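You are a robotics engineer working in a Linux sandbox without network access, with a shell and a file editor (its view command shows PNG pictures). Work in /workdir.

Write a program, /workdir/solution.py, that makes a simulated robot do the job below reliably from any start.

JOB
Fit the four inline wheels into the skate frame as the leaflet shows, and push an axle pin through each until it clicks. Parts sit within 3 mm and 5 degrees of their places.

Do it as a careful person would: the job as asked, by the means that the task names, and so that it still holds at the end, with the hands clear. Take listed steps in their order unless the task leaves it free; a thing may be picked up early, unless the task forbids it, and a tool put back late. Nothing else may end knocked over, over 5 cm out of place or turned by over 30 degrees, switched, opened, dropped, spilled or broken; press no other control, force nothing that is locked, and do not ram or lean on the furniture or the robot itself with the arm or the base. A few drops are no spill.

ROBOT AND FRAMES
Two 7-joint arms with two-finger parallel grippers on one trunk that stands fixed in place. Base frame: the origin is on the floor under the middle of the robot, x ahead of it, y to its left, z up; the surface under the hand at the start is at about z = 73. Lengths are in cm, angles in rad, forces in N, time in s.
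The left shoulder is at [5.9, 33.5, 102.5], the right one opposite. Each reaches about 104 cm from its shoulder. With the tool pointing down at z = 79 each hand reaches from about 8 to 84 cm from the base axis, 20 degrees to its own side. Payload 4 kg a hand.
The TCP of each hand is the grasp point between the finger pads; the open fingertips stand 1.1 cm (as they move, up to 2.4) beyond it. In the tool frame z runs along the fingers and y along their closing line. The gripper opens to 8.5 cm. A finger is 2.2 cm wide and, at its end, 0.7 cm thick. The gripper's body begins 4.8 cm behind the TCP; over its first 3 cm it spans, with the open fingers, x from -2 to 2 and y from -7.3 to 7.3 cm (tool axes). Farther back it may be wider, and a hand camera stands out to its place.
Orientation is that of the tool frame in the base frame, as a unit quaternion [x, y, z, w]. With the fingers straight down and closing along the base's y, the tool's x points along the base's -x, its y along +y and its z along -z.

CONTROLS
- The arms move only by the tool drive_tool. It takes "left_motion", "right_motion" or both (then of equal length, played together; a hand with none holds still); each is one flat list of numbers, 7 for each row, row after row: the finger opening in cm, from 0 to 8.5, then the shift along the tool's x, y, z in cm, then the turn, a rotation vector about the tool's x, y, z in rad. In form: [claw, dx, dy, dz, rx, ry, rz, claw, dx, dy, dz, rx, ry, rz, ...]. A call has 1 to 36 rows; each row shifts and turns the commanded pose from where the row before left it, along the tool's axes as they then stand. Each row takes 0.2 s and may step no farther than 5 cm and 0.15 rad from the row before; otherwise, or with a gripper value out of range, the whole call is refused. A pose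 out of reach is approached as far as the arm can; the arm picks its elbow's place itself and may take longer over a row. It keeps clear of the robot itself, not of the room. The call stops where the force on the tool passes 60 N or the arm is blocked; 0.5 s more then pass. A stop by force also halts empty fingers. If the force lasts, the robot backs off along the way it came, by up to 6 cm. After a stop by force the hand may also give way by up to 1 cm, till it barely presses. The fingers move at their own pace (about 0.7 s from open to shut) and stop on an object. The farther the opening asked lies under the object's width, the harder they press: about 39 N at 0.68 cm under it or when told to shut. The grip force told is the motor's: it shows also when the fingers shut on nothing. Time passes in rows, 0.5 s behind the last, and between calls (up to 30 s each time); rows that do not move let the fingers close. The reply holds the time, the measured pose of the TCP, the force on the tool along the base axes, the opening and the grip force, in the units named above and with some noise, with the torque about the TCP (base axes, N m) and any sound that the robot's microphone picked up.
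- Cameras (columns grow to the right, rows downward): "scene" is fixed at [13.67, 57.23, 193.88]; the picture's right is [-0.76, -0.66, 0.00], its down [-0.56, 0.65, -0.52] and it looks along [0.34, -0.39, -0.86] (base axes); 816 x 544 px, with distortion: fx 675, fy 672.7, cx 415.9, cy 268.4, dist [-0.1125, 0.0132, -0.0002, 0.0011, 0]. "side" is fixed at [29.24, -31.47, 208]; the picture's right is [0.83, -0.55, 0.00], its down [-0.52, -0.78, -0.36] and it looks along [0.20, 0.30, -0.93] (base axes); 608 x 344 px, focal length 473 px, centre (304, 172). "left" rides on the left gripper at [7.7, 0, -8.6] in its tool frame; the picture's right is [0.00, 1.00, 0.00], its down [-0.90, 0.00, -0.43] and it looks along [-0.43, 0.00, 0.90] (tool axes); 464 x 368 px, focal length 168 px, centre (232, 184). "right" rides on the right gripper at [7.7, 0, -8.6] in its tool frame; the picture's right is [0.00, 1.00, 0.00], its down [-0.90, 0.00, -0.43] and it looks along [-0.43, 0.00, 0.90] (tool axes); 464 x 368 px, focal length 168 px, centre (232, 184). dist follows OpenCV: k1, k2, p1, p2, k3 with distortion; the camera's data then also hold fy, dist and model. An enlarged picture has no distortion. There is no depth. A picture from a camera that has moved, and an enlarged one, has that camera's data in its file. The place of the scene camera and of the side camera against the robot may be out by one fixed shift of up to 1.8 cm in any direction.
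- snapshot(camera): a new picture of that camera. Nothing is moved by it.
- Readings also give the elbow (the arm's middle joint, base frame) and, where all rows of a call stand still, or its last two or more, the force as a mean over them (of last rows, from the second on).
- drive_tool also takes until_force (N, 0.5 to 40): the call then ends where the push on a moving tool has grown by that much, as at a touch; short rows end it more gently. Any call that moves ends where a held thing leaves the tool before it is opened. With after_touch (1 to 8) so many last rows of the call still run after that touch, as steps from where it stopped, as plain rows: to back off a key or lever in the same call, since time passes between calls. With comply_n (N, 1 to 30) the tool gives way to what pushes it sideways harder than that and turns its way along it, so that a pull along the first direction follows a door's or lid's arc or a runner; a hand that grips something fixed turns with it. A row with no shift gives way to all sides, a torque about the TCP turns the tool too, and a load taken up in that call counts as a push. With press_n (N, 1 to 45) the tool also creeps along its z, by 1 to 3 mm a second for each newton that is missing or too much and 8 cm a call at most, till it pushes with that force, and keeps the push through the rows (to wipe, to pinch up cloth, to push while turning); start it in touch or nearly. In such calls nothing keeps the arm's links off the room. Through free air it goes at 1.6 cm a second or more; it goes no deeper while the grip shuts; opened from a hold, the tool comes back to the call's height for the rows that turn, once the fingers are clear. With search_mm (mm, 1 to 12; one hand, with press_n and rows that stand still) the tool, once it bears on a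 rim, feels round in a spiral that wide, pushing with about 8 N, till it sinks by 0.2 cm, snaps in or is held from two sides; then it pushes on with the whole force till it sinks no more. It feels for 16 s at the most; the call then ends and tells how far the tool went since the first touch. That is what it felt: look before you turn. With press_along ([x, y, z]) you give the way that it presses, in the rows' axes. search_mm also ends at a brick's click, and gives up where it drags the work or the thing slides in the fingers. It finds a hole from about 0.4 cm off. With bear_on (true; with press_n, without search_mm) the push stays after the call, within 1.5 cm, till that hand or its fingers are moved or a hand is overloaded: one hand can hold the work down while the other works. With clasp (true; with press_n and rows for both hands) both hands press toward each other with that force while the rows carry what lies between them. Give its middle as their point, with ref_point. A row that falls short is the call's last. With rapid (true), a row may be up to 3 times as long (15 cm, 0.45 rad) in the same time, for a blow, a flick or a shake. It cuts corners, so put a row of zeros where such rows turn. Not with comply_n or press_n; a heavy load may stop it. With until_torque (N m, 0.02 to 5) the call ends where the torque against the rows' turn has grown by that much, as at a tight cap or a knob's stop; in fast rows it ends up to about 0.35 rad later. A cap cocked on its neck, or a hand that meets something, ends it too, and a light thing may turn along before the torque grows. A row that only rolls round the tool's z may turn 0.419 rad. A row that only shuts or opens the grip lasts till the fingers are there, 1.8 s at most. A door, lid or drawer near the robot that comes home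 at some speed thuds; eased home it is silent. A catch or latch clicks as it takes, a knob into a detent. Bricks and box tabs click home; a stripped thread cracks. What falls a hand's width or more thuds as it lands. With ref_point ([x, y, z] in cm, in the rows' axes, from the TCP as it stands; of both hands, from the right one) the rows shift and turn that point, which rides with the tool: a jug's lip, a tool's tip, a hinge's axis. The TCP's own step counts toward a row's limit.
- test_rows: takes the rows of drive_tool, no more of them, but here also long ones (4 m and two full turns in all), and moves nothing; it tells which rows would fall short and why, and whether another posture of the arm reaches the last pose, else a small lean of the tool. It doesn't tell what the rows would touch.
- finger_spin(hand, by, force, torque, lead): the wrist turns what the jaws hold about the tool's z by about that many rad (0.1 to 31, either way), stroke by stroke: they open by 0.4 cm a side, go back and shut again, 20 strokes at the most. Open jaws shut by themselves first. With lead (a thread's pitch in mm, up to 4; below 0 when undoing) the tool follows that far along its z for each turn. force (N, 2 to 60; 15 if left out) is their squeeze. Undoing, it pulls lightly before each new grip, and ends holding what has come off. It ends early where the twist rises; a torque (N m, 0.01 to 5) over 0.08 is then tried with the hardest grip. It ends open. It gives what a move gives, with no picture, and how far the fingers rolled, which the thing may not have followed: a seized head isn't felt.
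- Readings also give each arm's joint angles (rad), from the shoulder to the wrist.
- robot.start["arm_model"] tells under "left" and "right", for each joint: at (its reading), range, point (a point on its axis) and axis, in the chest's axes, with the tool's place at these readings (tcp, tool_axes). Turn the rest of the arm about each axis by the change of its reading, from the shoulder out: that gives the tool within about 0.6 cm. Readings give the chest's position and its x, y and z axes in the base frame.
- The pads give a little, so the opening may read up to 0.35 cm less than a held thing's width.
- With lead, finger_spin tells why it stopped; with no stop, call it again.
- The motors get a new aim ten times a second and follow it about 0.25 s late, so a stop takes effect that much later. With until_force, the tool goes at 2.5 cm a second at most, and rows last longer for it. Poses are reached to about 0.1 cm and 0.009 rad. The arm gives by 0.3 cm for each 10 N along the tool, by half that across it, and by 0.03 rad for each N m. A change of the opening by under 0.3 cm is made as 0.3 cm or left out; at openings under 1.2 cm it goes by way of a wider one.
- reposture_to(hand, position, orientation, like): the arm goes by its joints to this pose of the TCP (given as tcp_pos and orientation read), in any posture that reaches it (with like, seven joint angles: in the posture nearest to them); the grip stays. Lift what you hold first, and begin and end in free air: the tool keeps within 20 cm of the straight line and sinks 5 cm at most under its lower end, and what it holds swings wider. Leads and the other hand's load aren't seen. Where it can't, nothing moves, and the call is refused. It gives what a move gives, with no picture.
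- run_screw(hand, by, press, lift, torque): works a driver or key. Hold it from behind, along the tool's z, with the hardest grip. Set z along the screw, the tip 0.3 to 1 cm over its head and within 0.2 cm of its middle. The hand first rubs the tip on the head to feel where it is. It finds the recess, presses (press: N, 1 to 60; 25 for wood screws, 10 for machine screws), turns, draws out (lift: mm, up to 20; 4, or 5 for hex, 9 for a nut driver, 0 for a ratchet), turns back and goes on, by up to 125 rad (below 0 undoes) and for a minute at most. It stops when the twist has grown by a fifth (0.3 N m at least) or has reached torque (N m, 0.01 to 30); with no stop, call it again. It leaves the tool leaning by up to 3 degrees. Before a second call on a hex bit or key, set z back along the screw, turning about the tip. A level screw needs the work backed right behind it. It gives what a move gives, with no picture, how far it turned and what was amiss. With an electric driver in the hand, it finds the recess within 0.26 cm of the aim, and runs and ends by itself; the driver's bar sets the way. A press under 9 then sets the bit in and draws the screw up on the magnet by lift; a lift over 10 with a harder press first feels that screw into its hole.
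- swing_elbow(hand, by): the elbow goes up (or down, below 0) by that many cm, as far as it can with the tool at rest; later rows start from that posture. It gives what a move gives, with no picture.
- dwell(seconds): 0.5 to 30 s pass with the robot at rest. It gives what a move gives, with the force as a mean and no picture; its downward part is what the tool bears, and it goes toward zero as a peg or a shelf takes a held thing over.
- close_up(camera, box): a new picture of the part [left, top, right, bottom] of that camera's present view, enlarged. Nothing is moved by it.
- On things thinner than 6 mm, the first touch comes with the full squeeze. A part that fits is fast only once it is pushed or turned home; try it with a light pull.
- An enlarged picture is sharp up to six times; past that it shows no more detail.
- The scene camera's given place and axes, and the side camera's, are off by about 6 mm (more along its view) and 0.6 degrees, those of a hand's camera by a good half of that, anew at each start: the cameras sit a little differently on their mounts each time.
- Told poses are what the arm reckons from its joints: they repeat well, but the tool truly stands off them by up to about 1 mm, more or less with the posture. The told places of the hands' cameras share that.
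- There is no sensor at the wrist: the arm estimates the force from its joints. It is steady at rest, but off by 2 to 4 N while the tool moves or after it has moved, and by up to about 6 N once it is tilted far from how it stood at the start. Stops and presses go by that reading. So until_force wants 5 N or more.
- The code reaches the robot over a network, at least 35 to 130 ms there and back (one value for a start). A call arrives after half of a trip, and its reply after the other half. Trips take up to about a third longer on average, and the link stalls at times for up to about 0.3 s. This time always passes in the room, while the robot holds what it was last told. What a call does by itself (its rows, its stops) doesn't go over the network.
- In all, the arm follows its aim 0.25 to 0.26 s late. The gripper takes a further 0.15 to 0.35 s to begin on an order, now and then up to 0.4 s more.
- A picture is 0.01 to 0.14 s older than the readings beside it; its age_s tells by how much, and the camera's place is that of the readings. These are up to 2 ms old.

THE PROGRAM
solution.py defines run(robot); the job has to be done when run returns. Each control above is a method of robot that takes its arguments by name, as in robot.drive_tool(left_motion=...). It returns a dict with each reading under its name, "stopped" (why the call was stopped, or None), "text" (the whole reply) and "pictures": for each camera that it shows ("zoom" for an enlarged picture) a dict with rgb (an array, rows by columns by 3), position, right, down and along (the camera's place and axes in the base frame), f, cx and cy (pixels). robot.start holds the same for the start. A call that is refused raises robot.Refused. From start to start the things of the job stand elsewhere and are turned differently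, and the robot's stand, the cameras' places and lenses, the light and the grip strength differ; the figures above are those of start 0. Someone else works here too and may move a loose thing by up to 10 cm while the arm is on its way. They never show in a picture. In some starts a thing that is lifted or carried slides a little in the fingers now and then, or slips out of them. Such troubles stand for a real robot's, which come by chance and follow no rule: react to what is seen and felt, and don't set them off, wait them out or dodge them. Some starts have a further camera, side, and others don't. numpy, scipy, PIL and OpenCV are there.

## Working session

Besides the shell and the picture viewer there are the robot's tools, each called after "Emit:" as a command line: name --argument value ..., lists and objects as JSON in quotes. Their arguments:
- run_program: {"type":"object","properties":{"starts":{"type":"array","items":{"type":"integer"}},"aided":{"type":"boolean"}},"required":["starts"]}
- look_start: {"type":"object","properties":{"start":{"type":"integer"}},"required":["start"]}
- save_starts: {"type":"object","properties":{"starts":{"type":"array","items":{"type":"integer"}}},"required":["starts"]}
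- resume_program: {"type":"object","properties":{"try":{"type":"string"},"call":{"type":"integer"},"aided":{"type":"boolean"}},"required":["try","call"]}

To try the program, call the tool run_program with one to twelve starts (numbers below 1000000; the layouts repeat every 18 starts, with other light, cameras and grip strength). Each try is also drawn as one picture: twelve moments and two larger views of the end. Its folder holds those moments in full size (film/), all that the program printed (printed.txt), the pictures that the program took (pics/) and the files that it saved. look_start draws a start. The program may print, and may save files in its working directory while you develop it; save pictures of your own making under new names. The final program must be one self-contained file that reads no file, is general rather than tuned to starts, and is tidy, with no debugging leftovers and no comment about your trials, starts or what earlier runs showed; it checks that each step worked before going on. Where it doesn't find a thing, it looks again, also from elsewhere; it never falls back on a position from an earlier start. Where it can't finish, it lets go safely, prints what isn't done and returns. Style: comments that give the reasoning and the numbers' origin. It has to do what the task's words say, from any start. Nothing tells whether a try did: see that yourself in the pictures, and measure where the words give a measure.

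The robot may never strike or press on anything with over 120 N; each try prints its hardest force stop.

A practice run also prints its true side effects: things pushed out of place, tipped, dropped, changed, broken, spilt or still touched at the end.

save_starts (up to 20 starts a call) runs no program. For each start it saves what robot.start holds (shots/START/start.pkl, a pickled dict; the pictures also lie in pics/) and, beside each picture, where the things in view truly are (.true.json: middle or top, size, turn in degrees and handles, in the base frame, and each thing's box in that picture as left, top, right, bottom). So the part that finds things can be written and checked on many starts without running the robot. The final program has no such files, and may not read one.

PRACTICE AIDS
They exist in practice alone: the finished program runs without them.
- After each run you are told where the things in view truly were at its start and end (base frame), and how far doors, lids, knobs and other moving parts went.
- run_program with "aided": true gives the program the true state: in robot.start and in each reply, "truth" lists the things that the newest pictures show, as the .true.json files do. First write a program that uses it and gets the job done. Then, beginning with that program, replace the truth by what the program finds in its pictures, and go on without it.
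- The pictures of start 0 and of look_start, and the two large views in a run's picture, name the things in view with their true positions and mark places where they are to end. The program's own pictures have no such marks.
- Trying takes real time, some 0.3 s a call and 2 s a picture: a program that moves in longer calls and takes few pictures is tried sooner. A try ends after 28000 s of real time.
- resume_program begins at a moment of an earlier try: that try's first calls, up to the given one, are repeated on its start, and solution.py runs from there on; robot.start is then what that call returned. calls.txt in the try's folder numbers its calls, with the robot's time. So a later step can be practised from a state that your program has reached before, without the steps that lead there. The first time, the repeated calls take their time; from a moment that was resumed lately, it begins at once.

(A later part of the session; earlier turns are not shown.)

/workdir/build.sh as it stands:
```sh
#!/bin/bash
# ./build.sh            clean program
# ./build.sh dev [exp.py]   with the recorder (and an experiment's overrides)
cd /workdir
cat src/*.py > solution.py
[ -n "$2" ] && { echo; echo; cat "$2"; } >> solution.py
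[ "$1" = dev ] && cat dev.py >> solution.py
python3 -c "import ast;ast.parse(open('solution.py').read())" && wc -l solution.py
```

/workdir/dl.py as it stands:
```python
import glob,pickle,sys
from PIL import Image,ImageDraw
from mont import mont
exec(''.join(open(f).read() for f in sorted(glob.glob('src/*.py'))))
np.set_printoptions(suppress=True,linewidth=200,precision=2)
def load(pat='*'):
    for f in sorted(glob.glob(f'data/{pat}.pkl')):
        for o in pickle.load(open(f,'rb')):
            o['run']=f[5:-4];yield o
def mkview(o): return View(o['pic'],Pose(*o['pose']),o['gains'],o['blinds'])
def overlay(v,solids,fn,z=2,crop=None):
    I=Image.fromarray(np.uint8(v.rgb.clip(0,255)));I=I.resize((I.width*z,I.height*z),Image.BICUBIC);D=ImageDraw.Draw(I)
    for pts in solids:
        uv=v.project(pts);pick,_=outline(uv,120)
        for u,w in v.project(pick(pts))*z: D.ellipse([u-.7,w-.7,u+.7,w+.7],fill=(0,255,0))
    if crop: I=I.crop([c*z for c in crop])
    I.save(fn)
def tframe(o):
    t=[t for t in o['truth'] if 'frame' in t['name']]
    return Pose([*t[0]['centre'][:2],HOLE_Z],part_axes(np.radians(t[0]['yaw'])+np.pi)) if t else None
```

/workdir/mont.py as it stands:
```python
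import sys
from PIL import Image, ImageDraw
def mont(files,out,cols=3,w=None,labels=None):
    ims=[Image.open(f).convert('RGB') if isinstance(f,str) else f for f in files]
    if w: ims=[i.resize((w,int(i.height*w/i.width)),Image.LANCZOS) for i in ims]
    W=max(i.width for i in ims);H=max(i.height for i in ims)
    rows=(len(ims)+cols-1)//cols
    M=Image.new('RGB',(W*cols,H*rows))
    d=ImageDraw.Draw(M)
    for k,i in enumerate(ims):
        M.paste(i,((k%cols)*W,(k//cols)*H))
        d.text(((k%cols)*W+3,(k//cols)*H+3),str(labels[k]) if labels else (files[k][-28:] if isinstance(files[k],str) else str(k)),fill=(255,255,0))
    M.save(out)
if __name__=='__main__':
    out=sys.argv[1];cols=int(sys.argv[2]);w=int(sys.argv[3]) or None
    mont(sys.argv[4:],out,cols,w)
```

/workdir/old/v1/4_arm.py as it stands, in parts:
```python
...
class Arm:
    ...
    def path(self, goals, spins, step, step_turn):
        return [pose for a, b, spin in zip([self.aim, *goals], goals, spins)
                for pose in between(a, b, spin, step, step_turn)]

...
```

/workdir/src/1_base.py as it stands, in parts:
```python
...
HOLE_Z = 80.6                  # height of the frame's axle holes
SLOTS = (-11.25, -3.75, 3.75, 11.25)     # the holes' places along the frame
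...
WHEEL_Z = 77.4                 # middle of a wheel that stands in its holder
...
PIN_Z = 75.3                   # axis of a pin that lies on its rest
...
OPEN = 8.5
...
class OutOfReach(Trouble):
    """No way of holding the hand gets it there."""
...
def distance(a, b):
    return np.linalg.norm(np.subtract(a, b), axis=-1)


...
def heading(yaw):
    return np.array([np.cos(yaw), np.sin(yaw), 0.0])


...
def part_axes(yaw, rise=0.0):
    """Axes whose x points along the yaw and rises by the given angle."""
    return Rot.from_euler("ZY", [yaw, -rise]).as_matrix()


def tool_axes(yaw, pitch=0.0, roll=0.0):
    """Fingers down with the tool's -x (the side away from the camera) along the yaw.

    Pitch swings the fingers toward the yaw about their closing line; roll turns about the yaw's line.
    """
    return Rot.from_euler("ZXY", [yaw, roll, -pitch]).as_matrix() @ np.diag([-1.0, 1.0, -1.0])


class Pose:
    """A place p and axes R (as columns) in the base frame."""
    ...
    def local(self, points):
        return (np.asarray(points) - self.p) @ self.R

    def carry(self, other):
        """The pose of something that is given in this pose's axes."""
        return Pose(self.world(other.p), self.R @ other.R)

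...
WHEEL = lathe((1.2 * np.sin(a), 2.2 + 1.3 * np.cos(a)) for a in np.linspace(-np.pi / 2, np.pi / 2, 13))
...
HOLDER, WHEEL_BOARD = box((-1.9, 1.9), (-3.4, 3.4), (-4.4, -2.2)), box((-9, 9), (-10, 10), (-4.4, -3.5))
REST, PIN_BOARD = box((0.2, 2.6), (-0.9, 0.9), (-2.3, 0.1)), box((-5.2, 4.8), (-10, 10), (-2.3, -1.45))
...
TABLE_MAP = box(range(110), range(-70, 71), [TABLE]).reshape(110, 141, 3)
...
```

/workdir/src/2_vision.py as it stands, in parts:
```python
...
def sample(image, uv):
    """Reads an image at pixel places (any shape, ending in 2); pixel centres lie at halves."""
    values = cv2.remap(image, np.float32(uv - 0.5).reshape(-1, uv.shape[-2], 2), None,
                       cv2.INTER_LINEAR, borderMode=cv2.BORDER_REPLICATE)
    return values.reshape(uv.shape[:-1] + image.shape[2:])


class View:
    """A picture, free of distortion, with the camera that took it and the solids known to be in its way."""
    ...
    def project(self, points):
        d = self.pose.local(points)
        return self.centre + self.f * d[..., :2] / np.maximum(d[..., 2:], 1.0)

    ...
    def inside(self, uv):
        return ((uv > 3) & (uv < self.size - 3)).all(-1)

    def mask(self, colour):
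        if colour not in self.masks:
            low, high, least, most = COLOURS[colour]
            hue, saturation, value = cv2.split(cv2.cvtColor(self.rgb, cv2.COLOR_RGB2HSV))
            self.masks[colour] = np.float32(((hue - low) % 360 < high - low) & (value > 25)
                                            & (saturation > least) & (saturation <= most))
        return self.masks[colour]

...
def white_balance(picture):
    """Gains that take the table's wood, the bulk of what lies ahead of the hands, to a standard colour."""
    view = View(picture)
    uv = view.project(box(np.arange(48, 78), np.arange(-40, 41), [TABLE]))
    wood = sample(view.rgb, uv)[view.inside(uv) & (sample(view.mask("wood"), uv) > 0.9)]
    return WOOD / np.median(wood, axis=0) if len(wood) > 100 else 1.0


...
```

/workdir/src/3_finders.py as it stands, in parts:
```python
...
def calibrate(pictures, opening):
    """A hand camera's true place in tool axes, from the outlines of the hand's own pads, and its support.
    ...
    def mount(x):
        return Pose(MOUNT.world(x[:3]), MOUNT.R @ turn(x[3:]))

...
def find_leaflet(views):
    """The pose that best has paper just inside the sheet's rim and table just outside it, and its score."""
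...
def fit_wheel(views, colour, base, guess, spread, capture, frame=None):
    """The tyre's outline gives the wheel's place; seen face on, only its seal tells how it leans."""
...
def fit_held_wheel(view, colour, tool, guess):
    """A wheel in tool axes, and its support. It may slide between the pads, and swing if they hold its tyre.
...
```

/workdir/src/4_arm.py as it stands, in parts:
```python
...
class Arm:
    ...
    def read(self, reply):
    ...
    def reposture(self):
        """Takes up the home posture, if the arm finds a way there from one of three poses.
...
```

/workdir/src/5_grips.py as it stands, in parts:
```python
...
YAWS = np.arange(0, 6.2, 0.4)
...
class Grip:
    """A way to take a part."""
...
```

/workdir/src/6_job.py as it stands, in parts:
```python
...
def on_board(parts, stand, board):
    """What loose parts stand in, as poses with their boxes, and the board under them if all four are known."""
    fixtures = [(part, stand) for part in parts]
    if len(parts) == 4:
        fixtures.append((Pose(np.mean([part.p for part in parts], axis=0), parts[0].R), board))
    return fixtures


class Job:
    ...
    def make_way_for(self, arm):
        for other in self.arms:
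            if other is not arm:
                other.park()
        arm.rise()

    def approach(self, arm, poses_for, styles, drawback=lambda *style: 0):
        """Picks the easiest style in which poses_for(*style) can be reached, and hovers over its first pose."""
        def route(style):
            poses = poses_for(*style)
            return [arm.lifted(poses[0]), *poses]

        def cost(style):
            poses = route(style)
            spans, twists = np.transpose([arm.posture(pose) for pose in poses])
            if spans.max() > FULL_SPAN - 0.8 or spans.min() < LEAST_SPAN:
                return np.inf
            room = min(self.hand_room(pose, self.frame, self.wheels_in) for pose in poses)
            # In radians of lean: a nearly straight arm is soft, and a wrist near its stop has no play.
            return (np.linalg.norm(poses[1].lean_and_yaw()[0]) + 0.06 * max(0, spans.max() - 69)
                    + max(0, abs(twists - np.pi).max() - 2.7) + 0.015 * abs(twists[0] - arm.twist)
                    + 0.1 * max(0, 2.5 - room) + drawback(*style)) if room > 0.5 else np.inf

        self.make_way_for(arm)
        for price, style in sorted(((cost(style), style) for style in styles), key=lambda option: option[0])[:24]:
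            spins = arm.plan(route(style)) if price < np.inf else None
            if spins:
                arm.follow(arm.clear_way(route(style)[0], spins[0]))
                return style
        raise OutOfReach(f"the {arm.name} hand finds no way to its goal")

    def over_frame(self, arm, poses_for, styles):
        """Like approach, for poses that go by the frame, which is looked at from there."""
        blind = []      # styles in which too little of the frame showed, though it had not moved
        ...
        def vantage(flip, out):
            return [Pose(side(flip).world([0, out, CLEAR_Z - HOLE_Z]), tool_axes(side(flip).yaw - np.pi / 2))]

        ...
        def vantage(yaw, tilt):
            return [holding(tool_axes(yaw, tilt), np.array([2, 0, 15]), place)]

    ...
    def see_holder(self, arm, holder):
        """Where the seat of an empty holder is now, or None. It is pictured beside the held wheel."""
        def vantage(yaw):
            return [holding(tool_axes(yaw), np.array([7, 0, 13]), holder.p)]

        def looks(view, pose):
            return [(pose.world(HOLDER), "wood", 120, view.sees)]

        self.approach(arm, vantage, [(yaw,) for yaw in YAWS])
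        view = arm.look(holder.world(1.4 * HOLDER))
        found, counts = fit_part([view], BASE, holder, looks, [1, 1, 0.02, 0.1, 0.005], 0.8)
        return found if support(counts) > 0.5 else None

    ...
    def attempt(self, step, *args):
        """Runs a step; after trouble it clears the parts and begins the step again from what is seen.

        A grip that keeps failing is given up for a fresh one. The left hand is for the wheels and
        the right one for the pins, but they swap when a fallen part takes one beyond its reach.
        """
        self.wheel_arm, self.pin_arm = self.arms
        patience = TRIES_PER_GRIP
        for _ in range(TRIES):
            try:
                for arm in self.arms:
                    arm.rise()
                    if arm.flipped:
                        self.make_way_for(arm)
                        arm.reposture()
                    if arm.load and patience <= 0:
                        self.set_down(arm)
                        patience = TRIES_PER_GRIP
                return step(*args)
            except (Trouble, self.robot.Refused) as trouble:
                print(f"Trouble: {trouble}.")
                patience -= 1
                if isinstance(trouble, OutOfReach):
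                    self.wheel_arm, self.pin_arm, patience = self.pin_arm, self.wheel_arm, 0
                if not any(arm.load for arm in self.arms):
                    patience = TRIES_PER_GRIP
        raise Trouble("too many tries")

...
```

```bash
cd /workdir && cat > th6.py <<'EOF'
"""held wheel fit from wrong guesses, on logged tyre grips"""
from dl import *
import time
for f in sorted(glob.glob('runs/02[6-9]*/log.pkl')+glob.glob('runs/03*/log.pkl')):
    start,log=pickle.load(open(f,'rb'))
    state=dict(start);mount={};gains={};prev=None
    for arm in('left','right'):
        z=[r['pictures']['zoom'] for n,k,r in log if n=='close_up' and k['camera']==arm][:4]
        if len(z)<4: continue
        mount[arm]=z
    for i,(n,k,r) in enumerate(log):
        if isinstance(r,str): continue
        if n=='drive_tool': state=r
        if n=='snapshot' and k['camera'] in mount and k['camera'] not in gains: gains[k['camera']]=white_balance(r['pictures'][k['camera']])
        if n=='close_up' and prev=='close_up':
            arm=k['camera']
            if 6.6<state[arm+'_opening']<7.3 and state[arm+'_grasp_force']>15:
                if isinstance(mount[arm],list):
                    z=mount[arm];mount[arm]=calibrate([{**z[j],'rgb':np.maximum(z[j]['rgb'],z[j+2]['rgb'])} for j in(0,1)],8.53)[0]
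                tool=Pose(state[arm+'_tcp_pos'],Rot.from_quat(state[arm+'_orientation']).as_matrix())
                v=View(r['pictures']['zoom'],tool.carry(mount[arm]),gains[arm])
                ts=[t for t in r.get('truth') or [] if 'inline' in t['name'] and distance(t['centre'],tool.p)<3]
                if not ts: continue
                t=ts[0];col=t['name'].split()[0];p=tool.local(t['centre'])
                def pose(a,p):
                    ax=np.array([np.cos(a),0,np.sin(a)]);return Pose(p,np.c_[ax,[0,1,0],np.cross(ax,[0,1,0])])
                angs=np.radians(np.arange(-90,90,1.));tilt=np.degrees(np.arccos(abs(np.array([tool.R[2]@pose(a,p).R[:,0] for a in angs]))))
                cands=np.degrees(angs[np.argsort(abs(tilt-t['tilt']))[:2]]).round()
                ref,s0=max((fit_held_wheel(v,col,tool,pose(np.radians(c),p*[1,0,1])) for c in cands),key=lambda f:f[1])
                a0=np.arctan2(ref.R[2,0],ref.R[0,0])
                o=[];old=[]
                for d in(-.6,-.4,-.2,0,.2,.4,.6):
                    g=pose(a0+d,p*[1,0,1]+[0.2,0,-0.4])
                    t0=time.time();w,s=fit_held_wheel(v,col,tool,g);dt=time.time()-t0
                    o.append(np.degrees(np.arctan2(w.R[2,0],w.R[0,0])-a0))
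                    w,s=fit_wheel([v],col,tool,g,[0.5,0.05,0.5,0.05,0.05],1.2);old.append(np.degrees(np.arctan2(w.R[2,0],w.R[0,0])-a0))
                print(f[5:-8],i,arm,col,'true',cands,'fit %.1f sup %.2f'%(np.degrees(a0),s0),'err',(ref.p-p),'new',np.round(o).astype(int),'old',np.round(old).astype(int),'%.2fs'%dt,flush=True)
        prev=n
EOF
timeout 550 python3 th6.py
```

```text
026_start1 85 left orange true [0. 1.] fit -0.3 sup 0.81 err [0.59 0.06 0.46] new [-104    0    0    0    0   76   76] old [-25   0   0   0   0   0   0] 0.26s
026_start13 83 left orange true [12. 13.] fit 72.6 sup 0.81 err [-0.04 -0.15  0.02] new [0 0 0 0 0 0 0] old [-47   0   0   0   0   0   0] 0.32s
026_start13 87 left orange true [12. 13.] fit 72.5 sup 0.82 err [-0.02 -0.04 -0.03] new [0 0 0 0 0 0 0] old [-48   0   0   0   0   0   0] 0.23s
026_start13 91 left orange true [12. 13.] fit 1.8 sup 0.78 err [ 0.52 -0.13  0.52] new [ 0  0  0  0  0 71 71] old [-25   0   0   0   0   0  23] 0.20s
026_start13 120 left orange true [12. 13.] fit 0.5 sup 0.82 err [ 0.51 -0.05  0.43] new [-106    0    0    0    0   74   74] old [-25   0   0   0   0   0  23] 0.20s
026_start13 153 left orange true [12. 13.] fit 1.5 sup 0.77 err [ 0.56 -0.16  0.4 ] new [ 0  0  0  0  0 71 71] old [-24   0   0   0   0   0  23] 0.20s
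026_start13 183 left orange true [12. 13.] fit -0.0 sup 0.84 err [ 0.5  -0.05  0.5 ] new [-105    0    0    0    0   75   75] old [-24   0   0   0   0   0   0] 0.18s
026_start13 216 left orange true [12. 13.] fit 72.2 sup 0.79 err [-0.01 -0.03  0.03] new [0 0 0 0 0 0 0] old [-47   0   0   0   0   0   0] 0.15s
026_start13 244 left orange true [12. 13.] fit 64.5 sup 0.69 err [ 0.   -0.08 -0.06] new [0 0 0 0 0 0 0] old [-57   0   0   0   0   0   0] 0.33s
026_start4 142 left teal true [0. 1.] fit 11.7 sup 0.60 err [ 0.26 -0.01  0.34] new [-5  0  0 40 40 40 40] old [-25  -5  -3   0   0  40  40] 0.39s
026_start7 119 left orange true [-46.  62.] fit -45.7 sup 0.79 err [ 0.02  0.04 -0.06] new [0 0 0 0 0 0 0] old [-8  0  0  0  0  0  0] 0.16s
026_start7 123 left orange true [-46.  62.] fit -45.7 sup 0.79 err [ 0.04  0.02 -0.03] new [0 0 0 0 0 0 0] old [-8  0  0  0  0  0  0] 0.16s
026_start7 127 left orange true [-46.  62.] fit -45.7 sup 0.79 err [ 0.04  0.02 -0.03] new [0 0 0 0 0 0 0] old [-11   0   0   0   0   0   0] 0.15s
026_start7 183 left orange true [8. 9.] fit 65.2 sup 0.68 err [-0.06 -0.03 -0.03] new [0 0 0 0 0 0 0] old [-60   0   0   0   0   0   0] 0.16s
026_start7 187 left orange true [8. 9.] fit 65.2 sup 0.67 err [-0.06 -0.03 -0.03] new [0 0 0 0 0 0 0] old [-60   0   0   0   0   1   1] 0.17s
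026_start7 191 left orange true [8. 9.] fit 65.2 sup 0.69 err [-0.03  0.02 -0.09] new [0 0 0 0 0 0 0] old [-60   0   0   0   0   0   0] 0.15s
026_start7 220 left orange true [8. 7.] fit 64.8 sup 0.66 err [-0.01 -0.   -0.08] new [0 0 0 0 0 0 0] old [-60   0   0   0   0   0   0] 0.15s
026_start7 249 left orange true [8. 9.] fit 0.5 sup 0.71 err [0.53 0.09 0.51] new [ 0  0  0  0 69 70 69] old [-26  -1  -1   0   0   0  24] 0.19s
028_start14 99 left orange true [ 0. -1.] fit -41.2 sup 0.89 err [-0.03 -0.02  0.05] new [0 0 0 0 0 0 0] old [0 0 0 0 0 0 0] 0.16s
028_start7 92 left orange true [8. 7.] fit -46.0 sup 0.80 err [-0.06 -0.    0.01] new [0 0 0 0 0 0 1] old [-12   0   0   0   0   0   0] 0.15s
028_start7 148 left orange true [8. 7.] fit -44.9 sup 0.79 err [-0.04  0.03  0.01] new [0 0 0 0 0 0 0] old [-12   0   0   0   0   0   0] 0.16s
028_start7 196 left orange true [8. 7.] fit -50.9 sup 0.81 err [-0.02 -0.07 -0.01] new [0 0 0 0 0 0 0] old [0 0 0 0 0 0 0] 0.15s
028_start7 233 left orange true [8. 9.] fit -44.6 sup 0.79 err [-0.02  0.04 -0.06] new [0 0 0 0 0 0 0] old [-14   0   0   0   0   0   0] 0.14s
028_start7 266 left orange true [8. 7.] fit -45.7 sup 0.80 err [-0.02  0.03  0.02] new [0 0 0 0 0 0 0] old [-11   0   0   0   0   0   0] 0.14s
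028_start7 302 left orange true [-44.  60.] fit -44.5 sup 0.80 err [ 0.02  0.04 -0.05] new [0 0 0 0 0 0 0] old [-9  0  0  0  0  0  0] 0.16s
028_start7 335 left orange true [-45.  61.] fit -45.1 sup 0.79 err [ 0.04  0.02 -0.04] new [0 0 0 0 0 0 0] old [-8  0  0  0  0  0  0] 0.13s
028_start7 372 left orange true [-46.  62.] fit -46.1 sup 0.81 err [0.   0.03 0.01] new [0 0 0 0 0 0 0] old [-6  0  0  0  0  0  0] 0.14s
028_start7 406 left orange true [ 61. -45.] fit -45.3 sup 0.79 err [ 0.06  0.04 -0.02] new [0 0 0 0 0 0 0] old [-15   0   0   0   0   0   0] 0.12s
029_start11 352 right orange true [-47.  -1.] fit -46.8 sup 0.81 err [-0.08  0.05  0.01] new [0 0 0 0 0 0 1] old [0 0 0 0 0 0 1] 0.12s
030_start7 98 right orange true [-28. -29.] fit -44.7 sup 0.60 err [-0.14 -0.04  0.08] new [0 0 0 0 0 0 0] old [-17   0   0   0   0   0   0] 0.13s
031_start13 119 left teal true [ 45. -45.] fit -45.3 sup 0.82 err [-0.04 -0.05  0.04] new [0 0 0 0 0 0 0] old [0 0 0 0 0 0 0] 0.12s
031_start16 97 left orange true [ 67. -67.] fit 67.5 sup 0.57 err [-0.07  0.18 -0.06] new [0 0 0 0 0 0 0] old [-58   0   0   0   0   0   0] 0.14s
031_start3 177 left teal true [0. 1.] fit -43.1 sup 0.78 err [0.08 0.04 0.06] new [0 0 0 0 0 0 0] old [-27   0   0   0   0   0   0] 0.18s
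031_start7 258 left orange true [8. 7.] fit 55.1 sup 0.66 err [-0.02 -0.05 -0.01] new [0 0 0 0 0 0 0] old [-42 -42   0   0   0   0   0] 0.19s
031_start7 350 right orange true [-28. -27.] fit -45.5 sup 0.61 err [-0.14 -0.02  0.07] new [0 0 0 0 0 0 0] old [0 0 0 0 0 0 0] 0.17s
031_start9 99 left orange true [-54.  54.] fit -54.3 sup 0.66 err [-0.03 -0.01 -0.01] new [0 0 0 0 0 0 0] old [ 0  0  0  0  0  0 24] 0.18s
031_start9 137 right orange true [ 81. -49.] fit -50.3 sup 0.84 err [ 0.05  0.01 -0.04] new [0 0 0 0 0 0 0] old [0 0 0 0 0 0 0] 0.15s
031_start9 168 right orange true [ 77. -45.] fit -45.9 sup 0.82 err [ 0.04 -0.02  0.04] new [0 0 0 0 0 0 0] old [0 0 0 0 0 0 0] 0.19s
032_start101 150 left teal true [-30.  30.] fit 32.2 sup 0.89 err [-0.03  0.09 -0.06] new [0 0 0 0 0 0 0] old [ 0  0  0  0  0 20 21] 0.17s
032_start103 135 left teal true [ 47. -47.] fit -47.4 sup 0.84 err [-0.08  0.02  0.14] new [0 0 0 0 0 0 0] old [0 0 0 0 0 0 0] 0.20s
037_start112 132 left teal true [ 0. -1.] fit -1.6 sup 0.81 err [0.5  0.06 0.41] new [-106    0    0    0    0   74   74] old [-25   0   0   0   0   0   0] 0.54s
037_start116 200 left teal true [4. 5.] fit -45.3 sup 0.79 err [-0.01  0.    0.04] new [0 0 0 0 0 0 0] old [0 0 0 0 0 0 0] 0.15s/workdir/th6.py:27: RuntimeWarning: invalid value encountered in arccos
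  angs=np.radians(np.arange(-90,90,1.));tilt=np.degrees(np.arccos(abs(np.array([tool.R[2]@pose(a,p).R[:,0] for a in angs]))))
```

```bash
cd /workdir && cat > exp.py <<'EOF'
def _survey(self):
    import json
    from PIL import Image
    def pic(n):
        p = '/workdir/runs/039_start315/pics/' + n
        j = json.load(open(p + '.json')); j['rgb'] = np.array(Image.open(p + '.png').convert('RGB')); return j
    import glob, os
    names = sorted(os.path.basename(f)[:-4] for f in glob.glob('/workdir/runs/039_start315/pics/*.png'))[4:16]
    print(names)
    zs = [n for n in names if 'zoom' in n]
    for arm, z in zip(self.arms, (zs[:4], zs[4:8])):
        z = [pic(n) for n in z]
        arm.mount, s = calibrate([{**z[j], 'rgb': np.maximum(z[j]['rgb'], z[j + 2]['rgb'])} for j in (0, 1)], 8.53)
        arm.gains = white_balance(pic([n for n in names if arm.name in n][0]))
        print(arm.mount.p, s)
    views = [View(pic([n for n in names if arm.name in n][0]), gains=arm.gains) for arm in self.arms]
    self.leaflet, _ = find_leaflet(views)
    self.bare = np.any([(sample(view.mask("wood"), view.project(TABLE_MAP)) > 0.5) & view.inside(view.project(TABLE_MAP)) for view in views], axis=0)
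    ws = [Pose([x, y, WHEEL_Z], part_axes(np.radians(-7))) for x, y in ((60.5, 42.3), (51, 43.4), (59.3, 32), (49.8, 33.1))]
    pins = [Pose(np.array([x, y, PIN_Z]) - 1.05 * heading(np.radians(-4)), part_axes(np.radians(-4))) for x, y in ((59.4, -10.7), (59, -15.5), (58.7, -20.3), (58.3, -25.1))]
    self.fixtures = on_board(ws, HOLDER, WHEEL_BOARD) + on_board(pins, REST, PIN_BOARD)
    self.loose["teal"] = [ws[2]]
    self.empty_holders = [ws[0], ws[3], ws[1]]
    self.frame = Pose([57, 9.6, HOLE_Z], part_axes(np.radians(241)))
    self.wheels_in = [SLOTS[0], SLOTS[3]]
    a = np.radians(47); ax = np.array([np.cos(a), 0, np.sin(a)])
    held = Pose([0, 0, 1.1], np.c_[ax, [0, 1, 0], np.cross(ax, [0, 1, 0])])
    self.left.claw = 0
    self.left.load = Grip(Pose([51, 33, 76], tool_axes(0.0)), held, WHEEL, 7.0, OPEN, 0)
def work(self):
    _survey(self)
    for hole in SLOTS[1:3]:
        self.attempt(self.mount_wheel, hole)
    for hole in SLOTS:
        self.attempt(self.mount_pin, hole)
Job.work = work
_fh = fit_held_wheel
def fit_held_wheel(view, colour, tool, guess):
    w, s = _fh(view, colour, tool, guess)
    print("held", w.p.round(2), w.R[:, 0].round(2), round(s, 2))
    return w, s
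EOF
./build.sh dev exp.py
```

```text
1683 solution.py
```

Emit:
resume_program --try "039_start315" --call 127 --aided true

```text
start 315: the program ran to its end; ended at 931 s after 451 calls; force stops 0; side effects: sk wheel1 on the floor; picture: runs/042_start315/film.png
truly, at the start (base frame, cm): skate frame middle [61.5, 9.7, 77.4], turned 87.0 degrees; orange inline wheel middle [60.5, 42.3, 77.4], turned -97.0 degrees; teal inline wheel middle [51.0, 43.4, 77.4], turned -97.0 degrees; teal inline wheel middle [59.3, 32.0, 77.4], turned -97.0 degrees; orange inline wheel middle [49.8, 33.1, 77.4], turned -97.0 degrees; axle pin middle [59.4, -10.7, 75.3], turned -94.0 degrees; axle pin middle [59.0, -15.5, 75.3], turned -94.0 degrees; axle pin middle [58.7, -20.3, 75.3], turned -94.0 degrees; axle pin middle [58.3, -25.1, 75.3], turned -94.0 degrees; skate wheel board middle [55.2, 37.7, 74.1], turned -97.0 degrees; axle pin board middle [57.7, -17.8, 74.2], turned -94.0 degrees
truly, at the end (base frame, cm): 
['001_zoom', '002_zoom', '005_zoom', '006_zoom', '007_left', '008_left', '009_zoom', '010_zoom', '013_zoom', '014_zoom', '016_right', '017_right']
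[ 7.8618732   0.15899631 -9.09988972] 0.9836065573770492
[ 7.82211423 -0.02392253 -8.76068021] 0.9180327868852459
held [ 0.18 -0.    1.01] [ 0.28 -0.    0.96] 0.78
Trouble: the left hand finds no way to its goal.
Trouble: the part has slipped out of the left hand.
Trouble: the teal wheel is not where it was seen.
held [-0.02  0.    2.49] [-0. -1.  0.] 0.68
Trouble: the left hand finds no loose teal wheel.
Trouble: the right hand finds no loose teal wheel.
Trouble: the left hand finds no loose teal wheel.
Trouble: the right hand finds no loose teal wheel.
Trouble: the left hand finds no loose teal wheel.
Trouble: the right hand finds no loose teal wheel.
Trouble: the left hand finds no loose teal wheel.
Trouble: the right hand finds no loose teal wheel.
Trouble: the left hand finds no loose teal wheel.
Trouble: the right hand finds no loose teal wheel.
Trouble: the left hand did not arrive: it fell short.
Trouble: the left hand finds no loose teal wheel.
Trouble: the right hand did not arrive: it fell short.
Trouble: the right hand finds no loose teal wheel.
Trouble: the left hand finds no loose teal wheel.
Trouble: the right hand finds no loose teal wheel.
Not done: 1 wheels are not in the frame and 4 pins have not clicked home.
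calls 451 pictures 151
```

```bash
cd /workdir && cat > /tmp/lg.py <<'EOF'
import pickle,sys,numpy as np
start,log=pickle.load(open(sys.argv[1]+'/log.pkl','rb'))
a,b=int(sys.argv[2]),int(sys.argv[3])
for i,(n,k,r) in enumerate(log[a:b],a+1):
    if isinstance(r,str): print(i,n,r[:150]); continue
    if n in('drive_tool','reposture_to'):
        h=k.get('hand') or [x for x in k if 'motion' in x][0].split('_')[0]
        print(i,n[:5],r['t'],h,r[h+'_tcp_pos'],'o',r[h+'_opening'],'J',np.round(r[h+'_joint angles'],2).tolist(),len(k.get(h+'_motion',[]))//7,k.get('until_force',''),(r['stopped'] or '')[:70],r.get('heard',''))
    elif n=='test_rows': print(i,n,r['text'][:110].replace('\n',' '))
    elif n in('snapshot','close_up'): print(i,n,k['camera'],[(t['centre'],t['tilt']) for t in r.get('truth') or [] if 'teal' in t['name']])
    else: print(i,n)
EOF
python3 /tmp/lg.py runs/042_start315 0 60
```

```text
1 drive 167.2 left [57.45, 13.54, 89.92] o 6.96 J [0.24, 0.49, -0.01, 2.23, 0.46, -0.43, -0.26] 5   
2 drive 170.3 left [41.78, 33.49, 104.7] o 6.96 J [-0.94, 0.34, -1.23, 1.69, 0.32, 1.35, 0.14] 10   
3 repos 174.3 left [41.69, 33.48, 104.48] o 6.96 J [-0.02, 0.13, -0.01, 1.72, 0.0, 1.29, 0.02] 0   
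4 test_rows every row is in reach
5 drive 177.6 left [58.93, 12.88, 89.94] o 6.96 J [0.43, 0.73, 0.13, 1.27, -0.1, 1.15, -1.35] 13   
6 close_up left [([59.0, 13.1, 88.9], 16), ([60.2, 31.8, 77.2], 60)]
7 close_up left [([59.0, 13.1, 88.9], 16), ([60.2, 31.8, 77.2], 60)]
8 test_rows every row is in reach
9 drive 181.1 left [48.85, 36.7, 90.42] o 6.96 J [0.06, 0.44, 0.22, 1.79, -0.12, 0.92, -1.06] 11   
10 close_up left [([48.9, 36.9, 89.4], 16), ([60.2, 31.8, 77.2], 60)]
11 test_rows every row is in reach
12 drive 183.0 left [45.19, 27.74, 90.41] o 3.75 J [0.2, 0.37, 0.1, 1.9, -0.06, 0.87, -0.93] 6  stopped in row 5 (left hand): the held thing left the tool; the comman thud
13 dwell
14 close_up right []
15 test_rows every row is in reach
16 drive 188.9 left [34.97, 50.03, 101.95] o 0.0 J [-0.19, 0.1, 0.38, 1.85, -0.04, 1.2, -0.77] 12   
17 snapshot right []
18 test_rows every row is in reach
19 drive 192.5 right [54.97, -23.95, 103.96] o 8.52 J [-0.14, 0.33, -0.48, 1.56, 0.26, 1.05, 2.73] 14   
20 snapshot right []
21 snapshot right []
22 test_rows every row is in reach
23 drive 194.2 right [54.97, -23.96, 103.97] o 8.52 J [-0.14, 0.33, -0.48, 1.56, 0.26, 1.05, 2.73] 3   
24 snapshot right []
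25 test_rows every row is in reach
26 drive 197.0 right [55.93, -2.0, 104.01] o 8.52 J [0.38, 0.57, -0.47, 1.19, 0.45, 1.26, 2.28] 10   
27 snapshot right []
28 test_rows every row is in reach
29 drive 205.1 right [52.99, -32.85, 103.91] o 8.52 J [0.39, 0.23, 0.49, 1.68, -0.15, 1.01, -1.34] 36   
30 drive 208.7 right [51.91, -44.0, 103.91] o 8.52 J [0.34, 0.27, 0.82, 1.67, -0.36, 1.06, -2.57] 15   
31 snapshot right []
32 test_rows every row is in reach
33 drive 216.8 right [50.59, 0.04, 103.91] o 8.52 J [0.64, 0.47, -0.16, 1.31, 0.27, 1.2, 0.63] 36   
34 drive 220.4 right [50.07, 16.02, 103.96] o 8.52 J [0.78, 0.82, -0.46, 0.74, 0.55, 1.52, 2.06] 15   
35 snapshot right []
36 test_rows every row is in reach
37 drive 224.4 right [64.11, -21.99, 103.83] o 8.52 J [-0.09, 0.57, -0.55, 1.22, 0.4, 1.19, 2.68] 16   
38 snapshot right []
39 test_rows every row is in reach
40 drive 229.5 right [59.27, 30.85, 87.93] o 8.52 J [0.68, 1.2, -0.31, 0.53, -0.08, 1.0, 0.74] 21   
41 drive 231.1 right [59.26, 30.83, 87.92] o 5.04 J [0.68, 1.2, -0.31, 0.53, -0.08, 1.0, 0.74] 2   
42 close_up right []
43 close_up right []
44 snapshot right []
45 test_rows every row is in reach
46 drive 233.3 right [57.99, 23.21, 87.91] o 5.04 J [0.63, 0.97, -0.22, 1.0, -0.1, 0.76, 0.6] 5   
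47 close_up right []
48 test_rows every row is in reach
49 drive 238.8 right [55.77, 29.7, 89.03] o 5.04 J [0.91, 1.09, -0.31, 0.71, 0.66, 1.02, 2.28] 23   
50 close_up right []
51 test_rows every row is in reach
52 drive 244.1 right [55.05, -23.97, 103.9] o 5.04 J [-0.11, 0.32, -0.44, 1.56, 0.24, 1.04, 2.75] 21   
53 snapshot right []
54 test_rows every row is in reach
55 drive 247.0 right [56.09, -1.96, 103.91] o 5.04 J [0.42, 0.56, -0.4, 1.19, 0.4, 1.25, 2.31] 10   
56 snapshot right []
57 test_rows every row is in reach
58 drive 255.0 right [53.05, -32.85, 103.84] o 5.04 J [0.44, 0.23, 0.56, 1.68, -0.17, 1.01, -1.32] 36   
59 drive 258.6 right [51.99, -43.96, 103.82] o 5.04 J [0.4, 0.29, 0.9, 1.68, -0.39, 1.07, -2.55] 15   
60 snapshot right []
```

View /workdir/runs/042_start315/film.png

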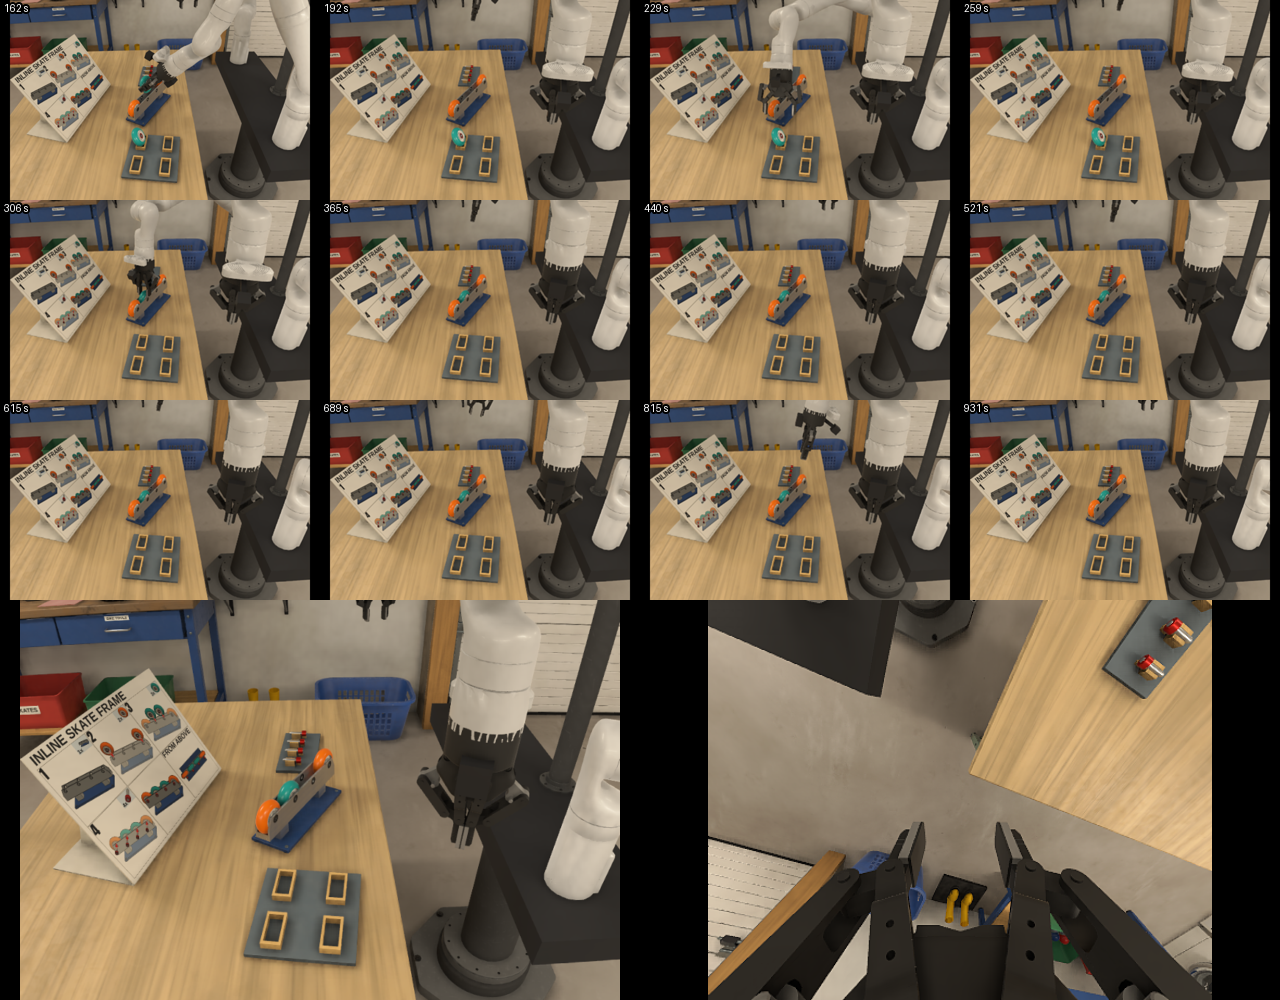

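```bash
cd /workdir && python3 - <<'EOF'
def sub(f, a, b):
    s = open(f).read(); assert s.count(a) == 1, (f, a, s.count(a)); open(f, 'w').write(s.replace(a, b))
sub('src/6_job.py', '''                return style
        raise OutOfReach(f"the {arm.name} hand finds no way to its goal")
''', '''                return style
        if arm.flipped:
            arm.reposture()
        raise OutOfReach(f"the {arm.name} hand finds no way to its goal")
''')
sub('src/6_job.py', '''                    if arm.flipped:
                        self.make_way_for(arm)
''', '''                    if arm.flipped and not arm.load:        # a load is better kept low and over the table
                        self.make_way_for(arm)
''')
sub('src/6_job.py', '''        self.approach(arm, vantage, [(yaw,) for yaw in YAWS])
''', '''        # The farther the hand is from the table's near edge, the less a wheel that slips can fall over it.
        self.approach(arm, vantage, [(yaw,) for yaw in YAWS], lambda yaw: -0.05 * vantage(yaw)[0].p[0])
''')
EOF
./build.sh dev exp.py
```

```text
1686 solution.py
```

Emit:
resume_program --try "039_start315" --call 127 --aided true

```text
start 315: the program ran to its end; ended at 613 s after 291 calls; force stops 0; side effects: none; picture: runs/043_start315/film.png
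truly, at the start (base frame, cm): skate frame middle [61.5, 9.7, 77.4], turned 87.0 degrees; orange inline wheel middle [60.5, 42.3, 77.4], turned -97.0 degrees; teal inline wheel middle [51.0, 43.4, 77.4], turned -97.0 degrees; teal inline wheel middle [59.3, 32.0, 77.4], turned -97.0 degrees; orange inline wheel middle [49.8, 33.1, 77.4], turned -97.0 degrees; axle pin middle [59.4, -10.7, 75.3], turned -94.0 degrees; axle pin middle [59.0, -15.5, 75.3], turned -94.0 degrees; axle pin middle [58.7, -20.3, 75.3], turned -94.0 degrees; axle pin middle [58.3, -25.1, 75.3], turned -94.0 degrees; skate wheel board middle [55.2, 37.7, 74.1], turned -97.0 degrees; axle pin board middle [57.7, -17.8, 74.2], turned -94.0 degrees
truly, at the end (base frame, cm): skate frame middle [56.9, 9.6, 77.4], turned 61.0 degrees; orange inline wheel middle [51.4, -0.2, 80.6], turned -119.0 degrees; teal inline wheel middle [58.7, 12.9, 80.6], turned 60.0 degrees; teal inline wheel middle [55.0, 6.4, 80.6], turned -119.0 degrees; orange inline wheel middle [62.4, 19.4, 80.6], turned -120.0 degrees; axle pin middle [51.8, -0.4, 80.7], turned 61.0 degrees; axle pin middle [55.5, 6.1, 80.7], turned 61.0 degrees; axle pin middle [59.2, 12.6, 80.6], turned 60.0 degrees; axle pin middle [62.9, 19.2, 80.6], turned 60.0 degrees; skate wheel board middle [54.8, 37.7, 74.1], turned -97.0 degrees
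['001_zoom', '002_zoom', '005_zoom', '006_zoom', '007_left', '008_left', '009_zoom', '010_zoom', '013_zoom', '014_zoom', '016_right', '017_right']
[ 7.8618732   0.15899631 -9.09988972] 0.9836065573770492
[ 7.82211423 -0.02392253 -8.76068021] 0.9180327868852459
held [ 0.2  -0.    0.56] [0.34 0.01 0.94] 0.64
Trouble: the left hand finds no way to its goal.
Trouble: the teal wheel is not where it was seen.
held [-0.34 -0.    0.77] [ 0.73 -0.   -0.68] 0.93
Trouble: the teal wheel is not where it was seen.
held [0.13 0.01 2.35] [-0.    1.   -0.01] 0.74
All four wheels are in the frame and all four pins have clicked home.
calls 291 pictures 82
```

```bash
cd /workdir && python3 /tmp/lg.py runs/043_start315 0 110 | grep -v test_rows | cut -c1-170
```

```text
1 drive 167.2 left [57.46, 13.49, 89.94] o 6.96 J [0.24, 0.49, -0.01, 2.23, 0.46, -0.43, -0.26] 5   
3 drive 172.2 left [58.86, 12.9, 90.0] o 6.96 J [0.32, 0.73, -0.08, 1.27, 0.06, 1.15, -1.46] 21   
4 close_up left [([59.0, 13.1, 89.4], 20), ([60.2, 31.8, 77.2], 60)]
5 close_up left [([59.0, 13.1, 89.4], 20), ([60.2, 31.8, 77.2], 60)]
7 drive 176.6 left [57.71, 41.54, 90.5] o 6.96 J [0.06, 0.65, 0.39, 1.44, -0.26, 1.1, -2.49] 16   
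8 close_up left [([57.5, 41.6, 90.0], 20), ([60.2, 31.8, 77.2], 60)]
10 drive 178.9 left [55.22, 28.75, 90.61] o 6.96 J [0.27, 0.57, 0.3, 1.56, -0.18, 1.03, -2.39] 7   
11 close_up left [([55.0, 28.9, 90.0], 20), ([60.2, 31.8, 77.2], 60)]
13 drive 181.3 left [67.2, 40.41, 90.55] o 6.96 J [0.04, 0.86, 0.37, 1.03, -0.29, 1.3, -2.57] 8   
14 close_up left [([67.0, 40.5, 90.0], 20), ([60.2, 31.8, 77.2], 60)]
16 drive 187.0 left [48.11, -18.2, 88.23] o 6.96 J [0.92, 0.99, 0.12, 0.78, -0.1, 1.37, -2.5] 23   
17 drive 189.2 left [48.11, -18.17, 77.6] o 6.96 J [0.91, 1.1, 0.09, 0.9, -0.09, 1.15, -2.5] 8   
18 drive 191.2 left [48.17, -18.17, 75.89] o 6.96 J [0.91, 1.12, 0.09, 0.9, -0.09, 1.11, -2.49] 7 6  
19 drive 193.1 left [48.16, -18.17, 75.9] o 8.52 J [0.91, 1.12, 0.09, 0.9, -0.09, 1.12, -2.5] 2   
20 drive 195.5 left [48.18, -18.11, 88.1] o 8.52 J [0.92, 1.0, 0.11, 0.77, -0.09, 1.37, -2.5] 9   
21 close_up right [([48.5, -18.4, 74.2], 0), ([60.2, 31.8, 77.2], 60)]
23 drive 201.6 left [34.95, 49.96, 102.09] o 8.52 J [0.14, 0.1, 0.75, 1.86, -0.08, 1.2, -2.51] 26   
24 snapshot right [([48.5, -18.4, 74.2], 0), ([60.2, 31.8, 77.2], 60)]
26 drive 205.2 right [55.01, -23.96, 103.98] o 8.52 J [-0.14, 0.33, -0.48, 1.56, 0.26, 1.06, 2.73] 14   
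27 snapshot right [([48.5, -18.4, 74.2], 0), ([60.2, 31.8, 77.2], 60)]
28 snapshot right [([48.5, -18.4, 74.2], 0), ([60.2, 31.8, 77.2], 60)]
30 drive 208.0 right [50.04, -19.01, 89.96] o 8.52 J [0.03, 0.56, -0.41, 1.66, 0.26, 0.98, 2.33] 8   
31 close_up right [([48.5, -18.4, 74.2], 0), ([60.2, 31.8, 77.2], 60)]
33 drive 212.5 right [46.93, -19.96, 89.99] o 8.52 J [0.38, 0.45, 0.1, 1.79, -0.06, 0.9, 0.61] 18   
34 close_up right [([48.5, -18.4, 74.2], 0), ([60.2, 31.8, 77.2], 60)]
36 drive 218.8 right [48.65, -18.42, 87.95] o 8.52 J [-0.13, 0.92, -0.48, 1.26, -0.03, 1.49, 2.39] 21   
37 drive 219.8 right [48.66, -18.42, 87.96] o 8.52 J [-0.13, 0.92, -0.48, 1.26, -0.03, 1.49, 2.39] 2   
38 close_up right [([48.5, -18.4, 74.2], 0), ([60.2, 31.8, 77.2], 60)]
39 drive 222.7 right [48.67, -18.4, 79.22] o 8.52 J [-0.08, 1.08, -0.44, 1.23, 0.02, 1.42, 2.37] 11   
40 close_up right [([44.0, -13.7, 74.2], 0), ([60.2, 31.8, 77.2], 60)]
41 drive 224.9 right [48.65, -18.42, 88.02] o 8.52 J [-0.1, 0.96, -0.47, 1.18, -0.01, 1.58, 2.33] 7   
42 close_up right [([44.0, -13.7, 74.2], 0), ([60.2, 31.8, 77.2], 60)]
43 snapshot right [([44.0, -13.7, 74.2], 0), ([60.2, 31.8, 77.2], 60)]
45 drive 227.9 right [46.06, -14.34, 90.03] o 8.52 J [0.13, 0.52, -0.44, 1.74, 0.26, 0.95, 2.19] 9   
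46 close_up right [([44.0, -13.7, 74.2], 0), ([60.2, 31.8, 77.2], 60)]
48 drive 232.4 right [42.93, -15.32, 89.92] o 8.52 J [0.49, 0.41, 0.07, 1.86, -0.04, 0.87, 0.45] 18   
49 close_up right [([44.0, -13.7, 74.2], 0), ([60.2, 31.8, 77.2], 60)]
51 drive 237.7 right [44.09, -13.88, 87.95] o 8.52 J [-0.33, 0.81, -0.52, 1.7, -0.39, 1.07, 2.2] 18   
52 drive 238.7 right [44.09, -13.88, 87.96] o 8.52 J [-0.33, 0.81, -0.52, 1.7, -0.39, 1.07, 2.2] 2   
53 close_up right [([44.0, -13.7, 74.2], 0), ([60.2, 31.8, 77.2], 60)]
54 drive 241.7 right [44.13, -13.9, 79.2] o 8.52 J [-0.34, 1.02, -0.51, 1.69, -0.37, 0.95, 2.3] 11   
55 close_up right [([44.0, -13.7, 74.2], 0), ([60.2, 31.8, 77.2], 60)]
56 drive 243.1 right [44.13, -13.9, 79.21] o 8.52 J [-0.34, 1.02, -0.51, 1.69, -0.37, 0.95, 2.3] 3   
57 drive 246.5 right [44.06, -13.9, 74.74] o 8.52 J [-0.32, 1.11, -0.49, 1.68, -0.36, 0.88, 2.35] 14 8  
58 drive 248.4 right [44.16, -13.93, 74.91] o 6.96 J [-0.33, 1.1, -0.49, 1.68, -0.37, 0.88, 2.35] 2   
59 drive 250.8 right [44.12, -13.96, 87.91] o 6.96 J [-0.36, 0.84, -0.54, 1.68, -0.41, 1.1, 2.22] 9   
61 drive 254.7 right [58.6, 12.61, 89.75] o 6.96 J [0.72, 0.97, 0.1, 0.78, -0.14, 1.27, 0.43] 16   
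62 close_up right [([58.5, 12.4, 89.0], 40), ([60.2, 31.8, 77.2], 60)]
63 close_up right [([58.5, 12.4, 89.0], 40), ([60.2, 31.8, 77.2], 60)]
65 drive 260.0 right [58.12, 13.3, 89.33] o 6.96 J [1.12, 1.04, 0.23, 0.93, 0.59, 1.18, 1.39] 20   
66 drive 261.8 right [58.11, 13.28, 86.06] o 6.96 J [1.12, 1.08, 0.24, 0.96, 0.6, 1.13, 1.34] 6   
67 drive 263.0 right [58.13, 13.26, 86.16] o 6.96 J [1.12, 1.07, 0.24, 0.96, 0.6, 1.13, 1.34] 3   
68 drive 265.0 right [58.18, 13.19, 84.25] o 6.96 J [1.12, 1.1, 0.24, 0.97, 0.6, 1.1, 1.32] 7 14  
69 drive 266.4 right [58.18, 13.2, 84.26] o 7.89 J [1.12, 1.1, 0.24, 0.97, 0.6, 1.1, 1.32] 2   
70 drive 267.9 right [58.17, 13.26, 88.02] o 7.89 J [1.12, 1.05, 0.23, 0.95, 0.6, 1.16, 1.36] 4   
72 drive 272.6 right [58.65, 12.56, 89.84] o 5.01 J [0.73, 0.97, 0.12, 0.79, -0.16, 1.26, 0.43] 20   
73 close_up right [([58.9, 12.9, 80.6], 90), ([60.2, 31.8, 77.2], 60)]
74 close_up right [([58.9, 12.9, 80.6], 90), ([60.2, 31.8, 77.2], 60)]
76 drive 278.7 right [34.93, -50.03, 102.0] o 5.01 J [0.02, 0.1, 0.62, 1.86, -0.07, 1.2, 0.48] 25   
78 drive 282.8 left [59.22, 32.01, 87.99] o 8.52 J [0.15, 0.68, 0.23, 1.44, -0.17, 1.04, -1.34] 16   
79 drive 284.4 left [59.25, 32.0, 88.09] o 5.04 J [0.15, 0.68, 0.23, 1.44, -0.17, 1.04, -1.34] 2   
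80 close_up left [([58.9, 12.9, 80.6], 90), ([60.2, 31.8, 77.2], 60)]
81 close_up left [([58.9, 12.9, 80.6], 90), ([60.2, 31.8, 77.2], 60)]
82 snapshot left [([58.9, 12.9, 80.6], 90), ([60.2, 31.8, 77.2], 60)]
84 drive 286.6 left [60.06, 29.24, 90.05] o 5.04 J [0.17, 0.67, 0.19, 1.38, -0.13, 1.1, -1.23] 4   
85 close_up left [([58.9, 12.9, 80.6], 90), ([60.2, 31.8, 77.2], 60)]
87 drive 291.2 left [59.16, 32.48, 90.05] o 5.04 J [-0.17, 0.68, -0.31, 1.4, 0.22, 1.09, 0.56] 18   
88 close_up left [([58.9, 12.9, 80.6], 90), ([60.2, 31.8, 77.2], 60)]
90 drive 294.7 left [59.12, 31.99, 88.04] o 5.04 J [-0.28, 0.74, -0.54, 1.43, 0.41, 1.08, 1.36] 10   
91 drive 296.3 left [59.13, 31.99, 88.05] o 8.52 J [-0.28, 0.74, -0.54, 1.43, 0.41, 1.08, 1.36] 2   
92 close_up left [([58.9, 12.9, 80.6], 90), ([60.2, 31.8, 77.2], 60)]
93 drive 298.3 left [59.15, 32.02, 84.2] o 8.52 J [-0.27, 0.8, -0.51, 1.46, 0.43, 1.0, 1.33] 6   
94 close_up left [([58.9, 12.9, 80.6], 90), ([60.2, 31.8, 77.2], 60)]
95 drive 299.6 left [59.16, 32.02, 84.22] o 8.52 J [-0.26, 0.8, -0.5, 1.46, 0.44, 1.0, 1.32] 3   
96 drive 303.0 left [59.05, 32.05, 79.75] o 8.52 J [-0.24, 0.86, -0.47, 1.5, 0.47, 0.91, 1.29] 14 8  
97 drive 305.2 left [59.04, 32.04, 79.8] o 2.4 J [-0.25, 0.86, -0.47, 1.5, 0.47, 0.9, 1.29] 2   
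98 drive 307.4 left [59.14, 32.08, 91.42] o 2.4 J [-0.28, 0.71, -0.54, 1.38, 0.38, 1.17, 1.37] 8   
100 drive 310.4 left [55.37, 6.3, 91.38] o 2.4 J [0.18, 0.79, -0.63, 1.25, 0.46, 1.24, 1.26] 11   
101 close_up left [([58.9, 12.9, 80.6], 90), ([55.3, 6.2, 89.0], 89)]
102 close_up left [([58.9, 12.9, 80.6], 90), ([55.3, 6.2, 89.0], 89)]
104 drive 313.1 left [55.27, 6.53, 91.47] o 2.4 J [0.17, 0.78, -0.64, 1.27, 0.46, 1.22, 1.26] 3   
105 drive 314.9 left [55.27, 6.56, 88.21] o 2.4 J [0.17, 0.82, -0.62, 1.32, 0.48, 1.14, 1.24] 6   
106 drive 316.1 left [55.28, 6.46, 88.21] o 2.4 J [0.18, 0.81, -0.62, 1.33, 0.48, 1.13, 1.23] 3   
107 drive 319.3 left [55.25, 6.4, 84.38] o 2.4 J [0.18, 0.86, -0.59, 1.37, 0.51, 1.05, 1.21] 13 14  
108 drive 320.7 left [55.25, 6.41, 84.4] o 3.15 J [0.18, 0.86, -0.59, 1.37, 0.51, 1.05, 1.21] 2   
109 drive 322.1 left [55.27, 6.43, 88.07] o 3.15 J [0.18, 0.81, -0.61, 1.33, 0.48, 1.13, 1.23] 4   
```

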